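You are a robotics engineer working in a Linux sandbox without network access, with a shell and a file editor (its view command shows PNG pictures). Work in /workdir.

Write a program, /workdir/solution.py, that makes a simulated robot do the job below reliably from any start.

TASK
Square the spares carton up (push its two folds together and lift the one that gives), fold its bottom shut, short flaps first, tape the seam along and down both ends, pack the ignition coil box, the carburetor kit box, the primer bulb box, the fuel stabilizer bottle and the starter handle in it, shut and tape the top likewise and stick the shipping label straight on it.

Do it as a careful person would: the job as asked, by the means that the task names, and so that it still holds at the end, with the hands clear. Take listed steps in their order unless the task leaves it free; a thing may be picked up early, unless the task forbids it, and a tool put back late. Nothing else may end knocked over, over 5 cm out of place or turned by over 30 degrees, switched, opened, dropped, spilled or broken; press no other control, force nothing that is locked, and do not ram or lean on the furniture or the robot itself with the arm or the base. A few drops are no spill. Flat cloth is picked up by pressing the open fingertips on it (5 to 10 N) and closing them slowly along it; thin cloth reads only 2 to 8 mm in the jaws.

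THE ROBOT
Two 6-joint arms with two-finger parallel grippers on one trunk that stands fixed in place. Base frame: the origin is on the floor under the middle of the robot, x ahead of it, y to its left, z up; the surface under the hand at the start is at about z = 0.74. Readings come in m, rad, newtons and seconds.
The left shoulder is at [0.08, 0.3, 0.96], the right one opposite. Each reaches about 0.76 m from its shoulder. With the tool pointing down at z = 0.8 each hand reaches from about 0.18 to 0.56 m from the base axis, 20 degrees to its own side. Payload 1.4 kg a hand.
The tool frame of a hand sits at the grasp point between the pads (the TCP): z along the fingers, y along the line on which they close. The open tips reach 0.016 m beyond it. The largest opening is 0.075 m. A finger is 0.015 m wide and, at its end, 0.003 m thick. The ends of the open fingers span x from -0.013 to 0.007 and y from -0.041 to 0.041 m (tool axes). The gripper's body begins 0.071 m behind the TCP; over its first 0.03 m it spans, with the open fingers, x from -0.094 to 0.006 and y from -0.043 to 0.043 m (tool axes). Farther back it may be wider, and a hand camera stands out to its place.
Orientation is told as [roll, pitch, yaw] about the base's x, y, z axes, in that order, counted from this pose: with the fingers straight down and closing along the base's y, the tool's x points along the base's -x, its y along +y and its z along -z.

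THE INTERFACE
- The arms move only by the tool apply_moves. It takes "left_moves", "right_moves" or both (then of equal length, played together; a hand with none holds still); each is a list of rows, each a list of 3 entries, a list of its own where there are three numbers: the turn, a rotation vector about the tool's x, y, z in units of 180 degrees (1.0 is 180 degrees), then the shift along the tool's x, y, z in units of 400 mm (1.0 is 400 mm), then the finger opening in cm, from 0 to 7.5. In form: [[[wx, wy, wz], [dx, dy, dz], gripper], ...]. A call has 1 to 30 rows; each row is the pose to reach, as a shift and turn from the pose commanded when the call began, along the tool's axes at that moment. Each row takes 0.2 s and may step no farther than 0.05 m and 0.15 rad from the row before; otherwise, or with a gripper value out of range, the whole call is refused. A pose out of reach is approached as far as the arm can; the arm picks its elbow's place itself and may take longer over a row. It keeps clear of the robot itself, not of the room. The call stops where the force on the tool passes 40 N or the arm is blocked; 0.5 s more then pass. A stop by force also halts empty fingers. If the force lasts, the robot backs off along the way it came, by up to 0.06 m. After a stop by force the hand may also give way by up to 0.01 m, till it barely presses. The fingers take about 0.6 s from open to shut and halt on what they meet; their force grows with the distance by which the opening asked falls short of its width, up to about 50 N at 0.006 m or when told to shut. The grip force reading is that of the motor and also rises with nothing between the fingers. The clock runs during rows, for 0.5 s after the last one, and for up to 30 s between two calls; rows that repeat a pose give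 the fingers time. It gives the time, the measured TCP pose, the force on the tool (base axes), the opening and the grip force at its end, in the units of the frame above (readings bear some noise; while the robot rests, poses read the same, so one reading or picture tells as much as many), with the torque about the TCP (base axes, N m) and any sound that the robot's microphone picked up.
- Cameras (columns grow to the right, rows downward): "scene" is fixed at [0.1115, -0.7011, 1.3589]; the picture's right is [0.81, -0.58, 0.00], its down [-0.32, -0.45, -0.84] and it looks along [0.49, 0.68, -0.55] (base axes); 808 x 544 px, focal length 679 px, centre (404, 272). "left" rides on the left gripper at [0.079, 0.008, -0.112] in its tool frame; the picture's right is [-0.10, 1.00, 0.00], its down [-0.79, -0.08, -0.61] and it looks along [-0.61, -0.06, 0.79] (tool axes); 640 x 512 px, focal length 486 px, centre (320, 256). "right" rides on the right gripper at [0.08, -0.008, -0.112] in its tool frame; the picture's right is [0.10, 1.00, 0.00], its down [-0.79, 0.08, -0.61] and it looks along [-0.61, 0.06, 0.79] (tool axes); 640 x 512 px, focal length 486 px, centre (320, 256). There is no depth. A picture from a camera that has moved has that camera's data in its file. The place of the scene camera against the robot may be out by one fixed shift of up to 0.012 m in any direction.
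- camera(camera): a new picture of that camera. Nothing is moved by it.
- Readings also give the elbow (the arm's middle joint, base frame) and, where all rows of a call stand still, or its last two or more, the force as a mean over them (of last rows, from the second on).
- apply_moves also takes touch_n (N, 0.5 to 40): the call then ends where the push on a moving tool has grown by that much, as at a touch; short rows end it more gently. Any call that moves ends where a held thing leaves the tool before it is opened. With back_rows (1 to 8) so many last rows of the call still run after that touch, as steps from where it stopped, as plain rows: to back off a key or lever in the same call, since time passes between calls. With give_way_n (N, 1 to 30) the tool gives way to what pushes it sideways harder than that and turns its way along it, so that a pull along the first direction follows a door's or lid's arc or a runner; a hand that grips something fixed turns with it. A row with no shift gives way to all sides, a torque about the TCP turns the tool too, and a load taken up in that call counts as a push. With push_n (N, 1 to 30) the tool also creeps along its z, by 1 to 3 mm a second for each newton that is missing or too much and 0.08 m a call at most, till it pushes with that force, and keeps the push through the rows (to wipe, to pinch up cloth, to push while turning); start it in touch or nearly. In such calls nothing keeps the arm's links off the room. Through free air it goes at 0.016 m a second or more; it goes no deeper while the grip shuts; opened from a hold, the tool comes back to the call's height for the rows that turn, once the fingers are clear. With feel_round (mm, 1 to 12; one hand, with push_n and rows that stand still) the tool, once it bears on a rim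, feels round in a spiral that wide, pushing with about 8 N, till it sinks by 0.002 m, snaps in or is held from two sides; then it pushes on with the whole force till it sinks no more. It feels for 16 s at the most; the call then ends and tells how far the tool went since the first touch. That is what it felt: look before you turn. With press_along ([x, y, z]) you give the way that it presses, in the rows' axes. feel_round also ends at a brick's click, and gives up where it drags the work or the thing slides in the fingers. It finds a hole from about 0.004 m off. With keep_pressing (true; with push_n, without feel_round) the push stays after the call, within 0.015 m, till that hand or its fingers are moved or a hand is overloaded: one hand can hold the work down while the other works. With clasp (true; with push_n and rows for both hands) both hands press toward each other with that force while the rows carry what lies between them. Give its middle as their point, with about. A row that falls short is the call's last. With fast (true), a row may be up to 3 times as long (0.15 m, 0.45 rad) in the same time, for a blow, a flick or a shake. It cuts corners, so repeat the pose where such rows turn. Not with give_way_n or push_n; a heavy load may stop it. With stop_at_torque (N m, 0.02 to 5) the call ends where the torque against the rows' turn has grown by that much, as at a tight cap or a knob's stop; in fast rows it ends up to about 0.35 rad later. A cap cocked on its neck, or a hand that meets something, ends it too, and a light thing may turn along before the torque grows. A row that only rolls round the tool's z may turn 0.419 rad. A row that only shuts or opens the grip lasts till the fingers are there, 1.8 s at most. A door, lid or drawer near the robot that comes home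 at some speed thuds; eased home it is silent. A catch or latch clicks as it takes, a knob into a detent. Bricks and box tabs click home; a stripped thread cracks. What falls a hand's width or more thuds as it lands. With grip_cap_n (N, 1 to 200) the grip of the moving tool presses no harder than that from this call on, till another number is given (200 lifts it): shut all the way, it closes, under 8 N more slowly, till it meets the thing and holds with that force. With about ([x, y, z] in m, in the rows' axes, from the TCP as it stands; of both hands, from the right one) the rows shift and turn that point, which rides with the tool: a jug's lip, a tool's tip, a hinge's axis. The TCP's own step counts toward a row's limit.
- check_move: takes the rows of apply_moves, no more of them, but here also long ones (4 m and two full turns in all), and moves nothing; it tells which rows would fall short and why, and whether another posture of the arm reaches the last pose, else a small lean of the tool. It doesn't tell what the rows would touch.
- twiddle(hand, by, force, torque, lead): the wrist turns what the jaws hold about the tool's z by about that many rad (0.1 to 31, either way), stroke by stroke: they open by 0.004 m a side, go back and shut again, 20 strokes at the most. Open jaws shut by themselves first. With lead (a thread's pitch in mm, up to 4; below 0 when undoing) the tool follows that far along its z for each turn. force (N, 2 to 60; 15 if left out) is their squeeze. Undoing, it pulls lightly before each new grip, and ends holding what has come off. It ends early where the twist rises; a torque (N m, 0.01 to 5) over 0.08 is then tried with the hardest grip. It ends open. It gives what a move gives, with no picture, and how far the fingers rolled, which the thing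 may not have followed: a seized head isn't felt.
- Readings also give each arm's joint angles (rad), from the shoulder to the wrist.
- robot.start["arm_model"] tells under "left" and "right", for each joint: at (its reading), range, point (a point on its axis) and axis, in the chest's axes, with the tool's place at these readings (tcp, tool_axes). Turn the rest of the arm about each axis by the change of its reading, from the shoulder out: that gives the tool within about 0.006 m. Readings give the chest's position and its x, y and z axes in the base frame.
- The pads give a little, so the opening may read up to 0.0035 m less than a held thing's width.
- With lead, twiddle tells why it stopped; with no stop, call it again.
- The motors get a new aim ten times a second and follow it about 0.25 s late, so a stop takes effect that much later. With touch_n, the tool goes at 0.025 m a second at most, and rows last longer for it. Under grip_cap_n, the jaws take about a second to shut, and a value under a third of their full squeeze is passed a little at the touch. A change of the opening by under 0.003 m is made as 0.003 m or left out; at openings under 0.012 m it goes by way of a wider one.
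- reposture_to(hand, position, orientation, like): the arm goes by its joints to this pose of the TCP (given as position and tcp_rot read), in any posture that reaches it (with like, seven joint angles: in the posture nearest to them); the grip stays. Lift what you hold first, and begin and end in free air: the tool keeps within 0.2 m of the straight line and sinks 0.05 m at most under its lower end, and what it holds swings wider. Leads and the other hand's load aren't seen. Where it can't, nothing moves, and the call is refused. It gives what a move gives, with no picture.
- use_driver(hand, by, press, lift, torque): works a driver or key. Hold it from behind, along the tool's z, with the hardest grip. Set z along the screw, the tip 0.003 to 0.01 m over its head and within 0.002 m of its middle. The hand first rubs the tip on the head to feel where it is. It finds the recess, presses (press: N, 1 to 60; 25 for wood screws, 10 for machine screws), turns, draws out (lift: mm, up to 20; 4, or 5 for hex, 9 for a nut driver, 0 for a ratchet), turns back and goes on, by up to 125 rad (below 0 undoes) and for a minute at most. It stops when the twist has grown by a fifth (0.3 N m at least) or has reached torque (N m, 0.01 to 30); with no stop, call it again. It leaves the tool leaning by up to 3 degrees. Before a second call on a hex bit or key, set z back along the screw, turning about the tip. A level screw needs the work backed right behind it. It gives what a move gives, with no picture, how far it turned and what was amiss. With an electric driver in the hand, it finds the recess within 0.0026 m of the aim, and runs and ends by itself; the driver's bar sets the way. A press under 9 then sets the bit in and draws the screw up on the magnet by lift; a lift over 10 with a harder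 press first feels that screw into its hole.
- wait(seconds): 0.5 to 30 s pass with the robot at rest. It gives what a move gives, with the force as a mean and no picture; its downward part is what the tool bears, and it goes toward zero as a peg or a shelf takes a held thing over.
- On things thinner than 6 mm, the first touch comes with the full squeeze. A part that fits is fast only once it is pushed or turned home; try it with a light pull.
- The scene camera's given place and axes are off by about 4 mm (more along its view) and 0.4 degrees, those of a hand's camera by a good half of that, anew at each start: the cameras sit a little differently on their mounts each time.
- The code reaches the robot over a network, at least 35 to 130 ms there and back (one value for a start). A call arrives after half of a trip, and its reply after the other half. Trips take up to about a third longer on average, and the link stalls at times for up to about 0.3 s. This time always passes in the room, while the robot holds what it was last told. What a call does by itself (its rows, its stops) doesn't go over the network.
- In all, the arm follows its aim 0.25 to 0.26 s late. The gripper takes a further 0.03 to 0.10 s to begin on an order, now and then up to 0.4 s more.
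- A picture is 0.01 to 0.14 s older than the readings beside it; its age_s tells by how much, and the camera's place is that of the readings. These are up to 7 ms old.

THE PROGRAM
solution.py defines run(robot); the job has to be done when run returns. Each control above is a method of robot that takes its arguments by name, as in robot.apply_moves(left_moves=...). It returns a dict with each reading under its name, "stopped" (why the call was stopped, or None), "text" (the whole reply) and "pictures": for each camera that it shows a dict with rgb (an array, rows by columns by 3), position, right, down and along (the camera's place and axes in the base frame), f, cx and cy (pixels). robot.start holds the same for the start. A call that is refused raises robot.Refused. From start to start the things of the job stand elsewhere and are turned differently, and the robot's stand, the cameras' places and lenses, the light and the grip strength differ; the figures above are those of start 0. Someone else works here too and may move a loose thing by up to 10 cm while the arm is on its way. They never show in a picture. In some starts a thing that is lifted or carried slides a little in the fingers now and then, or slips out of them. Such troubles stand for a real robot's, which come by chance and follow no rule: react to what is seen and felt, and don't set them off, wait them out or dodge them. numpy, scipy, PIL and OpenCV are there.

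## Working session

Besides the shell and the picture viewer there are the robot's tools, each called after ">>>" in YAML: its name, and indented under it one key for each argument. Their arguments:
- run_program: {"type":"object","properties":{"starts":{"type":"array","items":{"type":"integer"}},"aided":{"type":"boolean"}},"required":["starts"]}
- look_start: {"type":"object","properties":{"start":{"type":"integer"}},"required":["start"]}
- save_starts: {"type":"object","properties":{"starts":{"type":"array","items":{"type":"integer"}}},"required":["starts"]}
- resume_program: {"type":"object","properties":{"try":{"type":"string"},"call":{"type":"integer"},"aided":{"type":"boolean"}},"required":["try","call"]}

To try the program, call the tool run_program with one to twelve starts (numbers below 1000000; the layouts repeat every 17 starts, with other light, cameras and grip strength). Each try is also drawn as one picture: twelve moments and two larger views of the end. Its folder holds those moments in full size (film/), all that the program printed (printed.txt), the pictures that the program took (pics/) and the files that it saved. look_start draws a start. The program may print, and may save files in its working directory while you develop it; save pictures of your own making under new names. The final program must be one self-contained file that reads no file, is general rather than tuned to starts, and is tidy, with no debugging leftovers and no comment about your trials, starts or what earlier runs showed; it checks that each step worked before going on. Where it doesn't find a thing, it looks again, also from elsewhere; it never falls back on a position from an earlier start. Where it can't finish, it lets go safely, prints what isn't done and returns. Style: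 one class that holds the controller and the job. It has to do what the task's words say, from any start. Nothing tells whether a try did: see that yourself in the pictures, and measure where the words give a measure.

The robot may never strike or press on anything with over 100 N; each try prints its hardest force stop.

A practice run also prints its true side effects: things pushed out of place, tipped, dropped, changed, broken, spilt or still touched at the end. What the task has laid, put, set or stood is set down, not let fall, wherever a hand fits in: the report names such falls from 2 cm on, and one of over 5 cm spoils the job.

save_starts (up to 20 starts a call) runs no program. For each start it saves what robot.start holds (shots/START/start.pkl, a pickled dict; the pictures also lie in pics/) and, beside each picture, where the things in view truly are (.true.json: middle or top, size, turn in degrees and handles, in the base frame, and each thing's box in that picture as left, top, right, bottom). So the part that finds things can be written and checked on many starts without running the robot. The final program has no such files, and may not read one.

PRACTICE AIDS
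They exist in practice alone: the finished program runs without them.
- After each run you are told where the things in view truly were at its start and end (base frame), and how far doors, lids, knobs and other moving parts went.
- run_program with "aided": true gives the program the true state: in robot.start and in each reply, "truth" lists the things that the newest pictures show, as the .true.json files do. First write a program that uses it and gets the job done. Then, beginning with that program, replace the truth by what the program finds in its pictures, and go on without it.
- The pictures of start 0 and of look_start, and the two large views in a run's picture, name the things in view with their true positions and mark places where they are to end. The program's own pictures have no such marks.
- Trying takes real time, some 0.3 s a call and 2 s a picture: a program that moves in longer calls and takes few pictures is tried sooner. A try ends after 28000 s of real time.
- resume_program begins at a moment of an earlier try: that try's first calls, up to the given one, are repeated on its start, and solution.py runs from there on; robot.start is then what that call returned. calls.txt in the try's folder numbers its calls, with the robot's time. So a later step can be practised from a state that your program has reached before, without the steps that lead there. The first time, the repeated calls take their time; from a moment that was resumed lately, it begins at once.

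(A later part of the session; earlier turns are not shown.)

```bash
cd /workdir && wc -l src/*.py && cat src/d_move.py
```

```text
   212 src/a_geo.py
   218 src/b_things.py
   242 src/c_see.py
   377 src/d_move.py
   284 src/e_look.py
   279 src/f_arrange.py
   104 src/f_square.py
   226 src/g_job.py
   145 src/h_tape.py
   174 src/i_pack.py
    67 src/j_run.py
   114 src/z_dev.py
  2442 total


class Packer:
    """The controller of both arms, and the job."""

    def __init__(self, robot):
        self.robot, self.reading = robot, robot.start
        chest, chest_axes = np.array(self.reading["chest position"]), np.array(self.reading["chest axes"])
        self.arm = {h: make_arm(self.reading["arm_model"][h], chest, chest_axes) for h in HANDS}
        self.hand = {h: SimpleNamespace(grip=7.5) for h in HANDS}
< truncated lines 105-210 >
...q - arm.error[:6] - FLEX * (own_weight(arm, q) + load) - load / STIFFNESS
                      + FRICTION * lags[h][1:] + hand.trim)
            p, R, _, _ = forward(arm, np.clip(motors, arm.range[:, 0] + 0.01, arm.range[:, 1] - 0.01))
            aims[h] = np.r_[[hand.command[0]], p], np.r_[[hand.command[1]], R]
        shifts = {h: np.diff(p, axis=0) for h, (p, _) in aims.items()}
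        turns = {h: rotvec_of(R[:-1].transpose(0, 2, 1) @ R[1:]) for h, (_, R) in aims.items()}
        parts = np.max([np.maximum(norm(shifts[h]) / 0.048, norm(turns[h]) / 0.145) for h in rows], 0).astype(int) + 1
        index, share = np.repeat(np.arange(len(parts)), parts), np.concatenate([np.arange(1, n + 1) / n for n in parts])
        aims = {h: (p[index] + shifts[h][index] * share[:, None], R[index] @ turn(turns[h][index] * share[:, None]))
                for h, (p, R) in aims.items()}
        first = 0
        while first < len(index):
            steps = {}
            for h, (p, R) in aims.items():
                p0, R0 = self.hand[h].command
                steps[h] = rotvec_of(R0.T @ R[first:first + 30]) / np.pi, (p[first:first + 30] - p0) @ R0 / 0.4
            wide = np.flatnonzero(np.max([norm(w) for w, _ in steps.values()], 0) > 0.9)
            count = wide[0] if len(wide) else min(30, len(index) - first)
            self.reading = self.robot.apply_moves(**options, **{
                h + "_moves": [[w[k].tolist(), d[k].tolist(), float(rows[h][1][index[first + k]])] for k in range(count)]
                for h, (w, d) in steps.items()})
            self.heard += " ".join(re.findall("heard: .*", self.reading["text"]))
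            short = re.search(r"out of reach.*?row (\d+)", self.reading["text"])
            first += int(short[1]) if short else count
            for h, (q, grip, push) in rows.items():
                hand, k = self.hand[h], index[first - 1]
                hand.q, hand.grip, hand.push, hand.lag = q[k], grip[k], push[k], lags[h][k + 1]
                hand.command = aims[h][0][first - 1], aims[h][1][first - 1]
            reset = [h for h in HANDS if self.reading["stopped"] or f"{h} hand out of reach" in self.reading["text"]]
            for h in reset:
                self.resync(h)
            self.check_holds()
            if reset:
                return False
        return True

    def move(self, ways, speed=0.12, hold=0, strict=True, **options):
        """Moves along straight lines through {hand: [(p, R, grip, push), ...]}; what is left out or None stays."""
        last = {h: (*self.aim(h), self.hand[h].grip, self.hand[h].push) for h in ways}
        rows = {h: [] for h in ways}
        for i in range(max(len(way) for way in ways.values())):
            ends = {}
            for h, way in ways.items():
                given = (*way[min(i, len(way) - 1)], None, None, None)
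                ends[h] = [old if new is None else new for old, new in zip(last[h], given)]
            turns = {h: rotvec_of(last[h][1].T @ ends[h][1]) for h in ways}
            count = 1 + int(max(max(norm(ends[h][0] - last[h][0]) / (0.2 * speed), norm(turns[h]) / min(0.12, 2 * speed),
                                    norm(ends[h][3] - last[h][3]) / 2.5) for h in ways))
            for h, share in product(ways, np.arange(1, count + 1) / count):
                (p0, R0, _, f0), (p1, _, grip, f1) = last[h], ends[h]
                rows[h].append((p0 + (p1 - p0) * share, R0 @ turn(turns[h] * share), grip, f0 + (f1 - f0) * share))
            last = ends
        for h in ways:
            p, R, grip, push = (np.array(part) for part in zip(*rows[h] + rows[h][-1:] * hold))
            q, margin = self.solve(h, p, R)
            if margin.min() < min(-0.04, margin[0] - 0.02):
                raise RuntimeError(f"the {h} hand can't reach where it has to go")
            rows[h] = q, grip, push
        if not self.play(rows, **options) and strict:
            raise RuntimeError(self.reading["stopped"] or "a hand fell short of its way")

    def settle(self, *hands, within=0.0012):
        """Trims the aims till the hands have come to rest where they should."""
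        for _ in range(3):
            rows = {}
            for h in hands:
                hand, (p, R) = self.hand[h], self.aim(h)
                if norm(self.point(h) - p - R @ hand.contact) > within:
                    miss = hand.q - self.posture(h)
                    hand.trim = hand.trim + np.where(np.abs(miss) > 0.0015, miss, 0)
                    rows[h] = np.array([hand.q] * 2), [hand.grip] * 2, np.array([hand.push] * 2)
            if not rows or not self.play(rows):
                return

    def nudge(self, h, shift=ZERO, grip=None, push=None, **options):
        self.move({h: [(self.aim(h)[0] + shift, None, grip, push)]}, **options)

    def wait(self, seconds):
        self.reading = self.robot.wait(seconds=seconds)

    # ------------------------------------------------------------ keeping clear

    def obstacles(self, *without):
        things = {name: moved(SHAPES[name], thing.origin, thing.axes) for name, thing in self.things.items()}
        things["carton"] = panels(self.carton) if self.carton else []
        return FURNITURE + [box for name, boxes in things.items() if name not in without for box in boxes]

    def balls(self, h, q=None, grip=None):
        hand = self.hand[h]
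        carried = np.r_[hand_balls(SIDE[h], hand.grip if grip is None else grip), hand.held]
        return arm_balls(self.arm[h], hand.q if q is None else q, carried)

    @staticmethod
    def gaps(balls, boxes, other=None):
        """How far each ball (n, m) is from the boxes and from the other arm's balls."""
        centres, radii = balls
        low, high = centres.min((0, 1)) - 0.09, centres.max((0, 1)) + 0.09
        near = [b for b in boxes if (np.abs(b[0] - (low + high) / 2) < (high - low) / 2 + np.abs(b[1]) @ b[2]).all()]
        gap = box_distance(centres, near).min(-1) if near else np.full(centres.shape[:2], 0.1)
        if other is not None:
            there, sizes = other[0][0], other[1]
            square = (centres ** 2).sum(-1)[..., None] - 2 * centres @ there.T + (there ** 2).sum(-1)
            gap = np.minimum(gap, (np.sqrt(np.maximum(square, 0)) - sizes).min(-1) - 0.008)
        hand = centres[:, :-ARM_BALLS]
        columns = np.hypot(hand[..., 0] - COLUMN[0], np.abs(hand[..., 1]) - COLUMN[1]) - 0.075
        gap[:, :-ARM_BALLS] = np.minimum(gap[:, :-ARM_BALLS], columns + np.maximum(hand[..., 2] - 1.05, 0))
        return gap - radii

    def ease(self, h, p, R, grip, boxes, touched=(), other=None):
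        """Rates tool poses: 1 and more is at ease, under 0 is out of reach or in the way of something.

        The fingertips may touch the boxes named so, and the rest of the hand needs less room the nearer it is to them."""
        q, margin = self.solve(h, p, R)
        rating = (margin - 0.02) / 0.12
        for chunk in np.array_split(np.flatnonzero(rating > 0), 1 + (rating > 0).sum() // 200):
            if len(chunk):
                balls = self.balls(h, q[chunk], grip)
                away = norm(balls[0][0][:, None] - balls[0][0][:4]).min(1)
                need = np.minimum(0.002 + 0.2 * away, 0.015)
                room = np.minimum(self.gaps(balls, boxes, other) / np.maximum(need, 0.006),
                                  np.where(away > 0, (self.gaps(balls, touched) + 0.001) / need, 9))
                rating[chunk] = np.minimum(rating[chunk], room.min(1))
        return rating

    def best(self, h, stages, costs, grip=0):
        """The best candidate and its worth. A stage: the candidates' poses, the boxes to avoid and to touch, other balls."""
        rating, costs = np.full(len(costs), 1.3), costs + 0.15 * min(self.failures, 4) * self.random.random(len(costs))
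        for p, R, *_ in stages:
            rating = np.minimum(rating, (self.solve(h, p, R)[1] - 0.02) / 0.12)
        order = np.argsort(costs - rating)
        order = order[rating[order] > 0]
        found, worth = None, -np.inf
        for first in range(0, len(order), 150):
            keep = order[first:first + 150]
            for p, R, *around in stages:
                keep = keep[(rating[keep] > 0) & (rating[keep] - costs[keep] > worth)]
                if len(keep):
                    rating[keep] = np.minimum(rating[keep], self.ease(h, p[keep], R[keep], grip, *around))
            for k in keep[rating[keep] > 0]:
                if rating[k] - costs[k] > worth:
                    found, worth = k, rating[k] - costs[k]
        return found, worth

    def share(self, options, stages_of):
        """The best of several options {hand: its part in a job}, with each hand's candidate, and its worth."""
        found, worth = None, -np.inf
        for option in options:
            alone = {h: self.best(h, *stages_of(option, h)) for h in option}
            first = min(option, key=lambda h: alone[h][1])
            picks, least = {first: alone[first][0]}, alone[first][1]
            if least > worth and OTHER[first] in option:
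                k, (stages, costs) = picks[first], stages_of(option, OTHER[first])
                others = [self.balls(first, self.solve(first, p[k], R[k])[0], 0) for p, R, *_ in stages_of(option, first)[0]]
                picks[OTHER[first]], second = self.best(OTHER[first], [(*s, other) for s, other in zip(stages, others)], costs)
                least = min(least, second)
            if least > worth:
                found, worth = (option, picks), least
        return found, worth

    def route(self, h, goal, grip, without=()):
        """Postures that lead to the goal posture clear of everything, or None."""
        start, boxes, other = self.hand[h].q, self.obstacles(*without), self.balls(OTHER[h])
        grip, limits = max(grip, self.hand[h].grip), self.arm[h].range
        ends = self.balls(h, np.array([start, goal]), grip)
        end_gaps = self.gaps(ends, boxes, other)

        def line(a, b):
            return np.linspace(a, b, int(np.abs(b - a).max() / 0.04) + 2)[1:]

        def margins(q):
            return inverse(self.arm[h], *forward(self.arm[h], q)[:2])[1]

        def free(a, b):
            balls = self.balls(h, line(a, b), grip)
            need = np.min([gap - 0.002 + 0.15 * norm(balls[0] - at) for at, gap in zip(ends[0], end_gaps)], 0)
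            clear = (self.gaps(balls, boxes, other) > np.minimum(need, 0.022)).all(1)
            return np.logical_and.accumulate(clear & (margins(line(a, b)) > min(0.08, least) - 0.01))

        def backed_off(q):
            p, R = self.pose_at(h, q)
            shifts = [d * way for d in (0.04, 0.08, 0.15) for way in (UP, -R[:, 2], unit(UP - R[:, 2]))]
            near, margin = self.solve(h, p + np.array(shifts), np.array([R] * len(shifts)))
            return [[q]] + [[q, n] for n in near[margin > 0.02] if free(q, n)[-1]]

        def length(nodes):
            return np.abs(np.diff(nodes, axis=0) * vec(2, 2, 1.5, 1, 1, 0.8)).max(1).sum()

        def grow(tree, toward):
            branch = min(tree, key=lambda way: np.abs(way[-1] - toward).sum())
            steps = free(branch[-1], toward)
            if steps.any():
                tree.append(branch + [line(branch[-1], toward)[steps][-1]])
            return steps[-1]

        def search():
            trees = backed_off(start), backed_off(goal)
            for way in sorted((a + [b[-1]] + b[::-1] for a, b in product(*trees)), key=length):
                if all(free(a, b)[-1] for a, b in zip(way, way[1:])):
                    return way
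            for i in range(400):
                a, b = trees[i % 2], trees[1 - i % 2]
                around = (a[-1][-1], (start + goal) / 2)[self.random.integers(2)] + vec(0, -0.15, -0.15, 0.15, 0, 0)
                grow(a, np.clip(self.random.normal(around, 0.45), limits[:, 0] + 0.05, limits[:, 1] - 0.05))
                if grow(b, a[-1][-1]):
                    return trees[0][-1] + trees[1][-1][::-1]
            return None

        least = margins(np.array([start, goal])).min()
        if free(start, goal)[-1]:
            return line(start, goal)
        way, found = search(), []
        while way and len(way) > 1:
            skip = next((k for k in range(len(way) - 1, 1, -1) if free(way[0], way[k])[-1]), 1)
            found, way = found + list(line(way[0], way[skip])), way[skip:]
        return np.array(found) if found else None

    def travel(self, h, p, R, grip=None, without=()):
        """Takes a hand to a pose through free air."""
        hand = self.hand[h]
        grip = hand.grip if grip is None else grip
        goal, margin = self.solve(h, p, R)
        for _ in range(3 if margin[0] > -0.02 else 0):
            way = self.route(h, goal[0], grip, without)
            if way is None:
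                self.back_off(h)
                continue
            way = np.r_[[hand.q], way]
            places, axes, _, _ = forward(self.arm[h], way)
            steps = np.max([norm(np.diff(places, axis=0)) / 0.045, np.abs(np.diff(way, axis=0)).max(1) / 0.14,
                            norm(rotvec_of(axes[:-1].transpose(0, 2, 1) @ axes[1:])) / 0.135], 0)
            run = np.r_[0, np.cumsum(steps + 1e-9)]
            at = np.r_[np.linspace(0, max(run[-1] - 0.4, 0), int(run[-1]) + 2)[1:], run[-1]]
            q = np.stack([np.interp(at, run, joint) for joint in way.T], 1)
            hand.trim = np.zeros(6)
            if self.play({h: (q, [grip] * len(q), np.zeros((len(q), 3)))}):
                return
        raise RuntimeError(f"the {h} hand found no free way")

    def reach(self, ways):
        """Takes the hands to the beginnings of their ways on the carton, in whichever order works."""
        for first in sorted(ways, key=lambda h: norm(self.aim(OTHER[h])[0] - ways[h][0][0]), reverse=True):
            if len(ways) > 1 and self.route(first, self.solve(first, *ways[first][0][:2])[0][0], ways[first][0][2]) is not None:
                break
        else:
            self.park(OTHER[first])
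        for h in sorted(ways, key=lambda h: h != first):
            self.travel(h, *ways[h][0][:3])
        self.check_carton()

    def back_off(self, h):
        """Takes a hand's push off, and the hand a little way back from what it touches."""
        (p, R), ways = self.pose(h), unit(np.delete(CUBE, 13, 0))
        worth = ways @ unit(UP - R[:, 2] - unit(self.hand[h].push))
        for distance in (0.01, 0.02, 0.04):
            q, margin = self.solve(h, p + distance * ways, np.array([R] * len(ways)))
            gaps = self.gaps(self.balls(h, q), self.obstacles(), self.balls(OTHER[h])).min(1)
            worth = worth + 40 * np.minimum(gaps, 0.015) + 20 * np.minimum(margin, 0)
        self.move({h: [(p, R, None, ZERO), (p + 0.04 * ways[worth.argmax()],)]}, speed=0.05, strict=False)

    def park(self, h):
        out = 35 * SIDE[h]
        self.travel(h, COLUMN * vec(1, SIDE[h], 1) + 0.25 * level(out) + 1.05 * UP, about(UP, out) @ about(Y, -25) @ DOWN)
```

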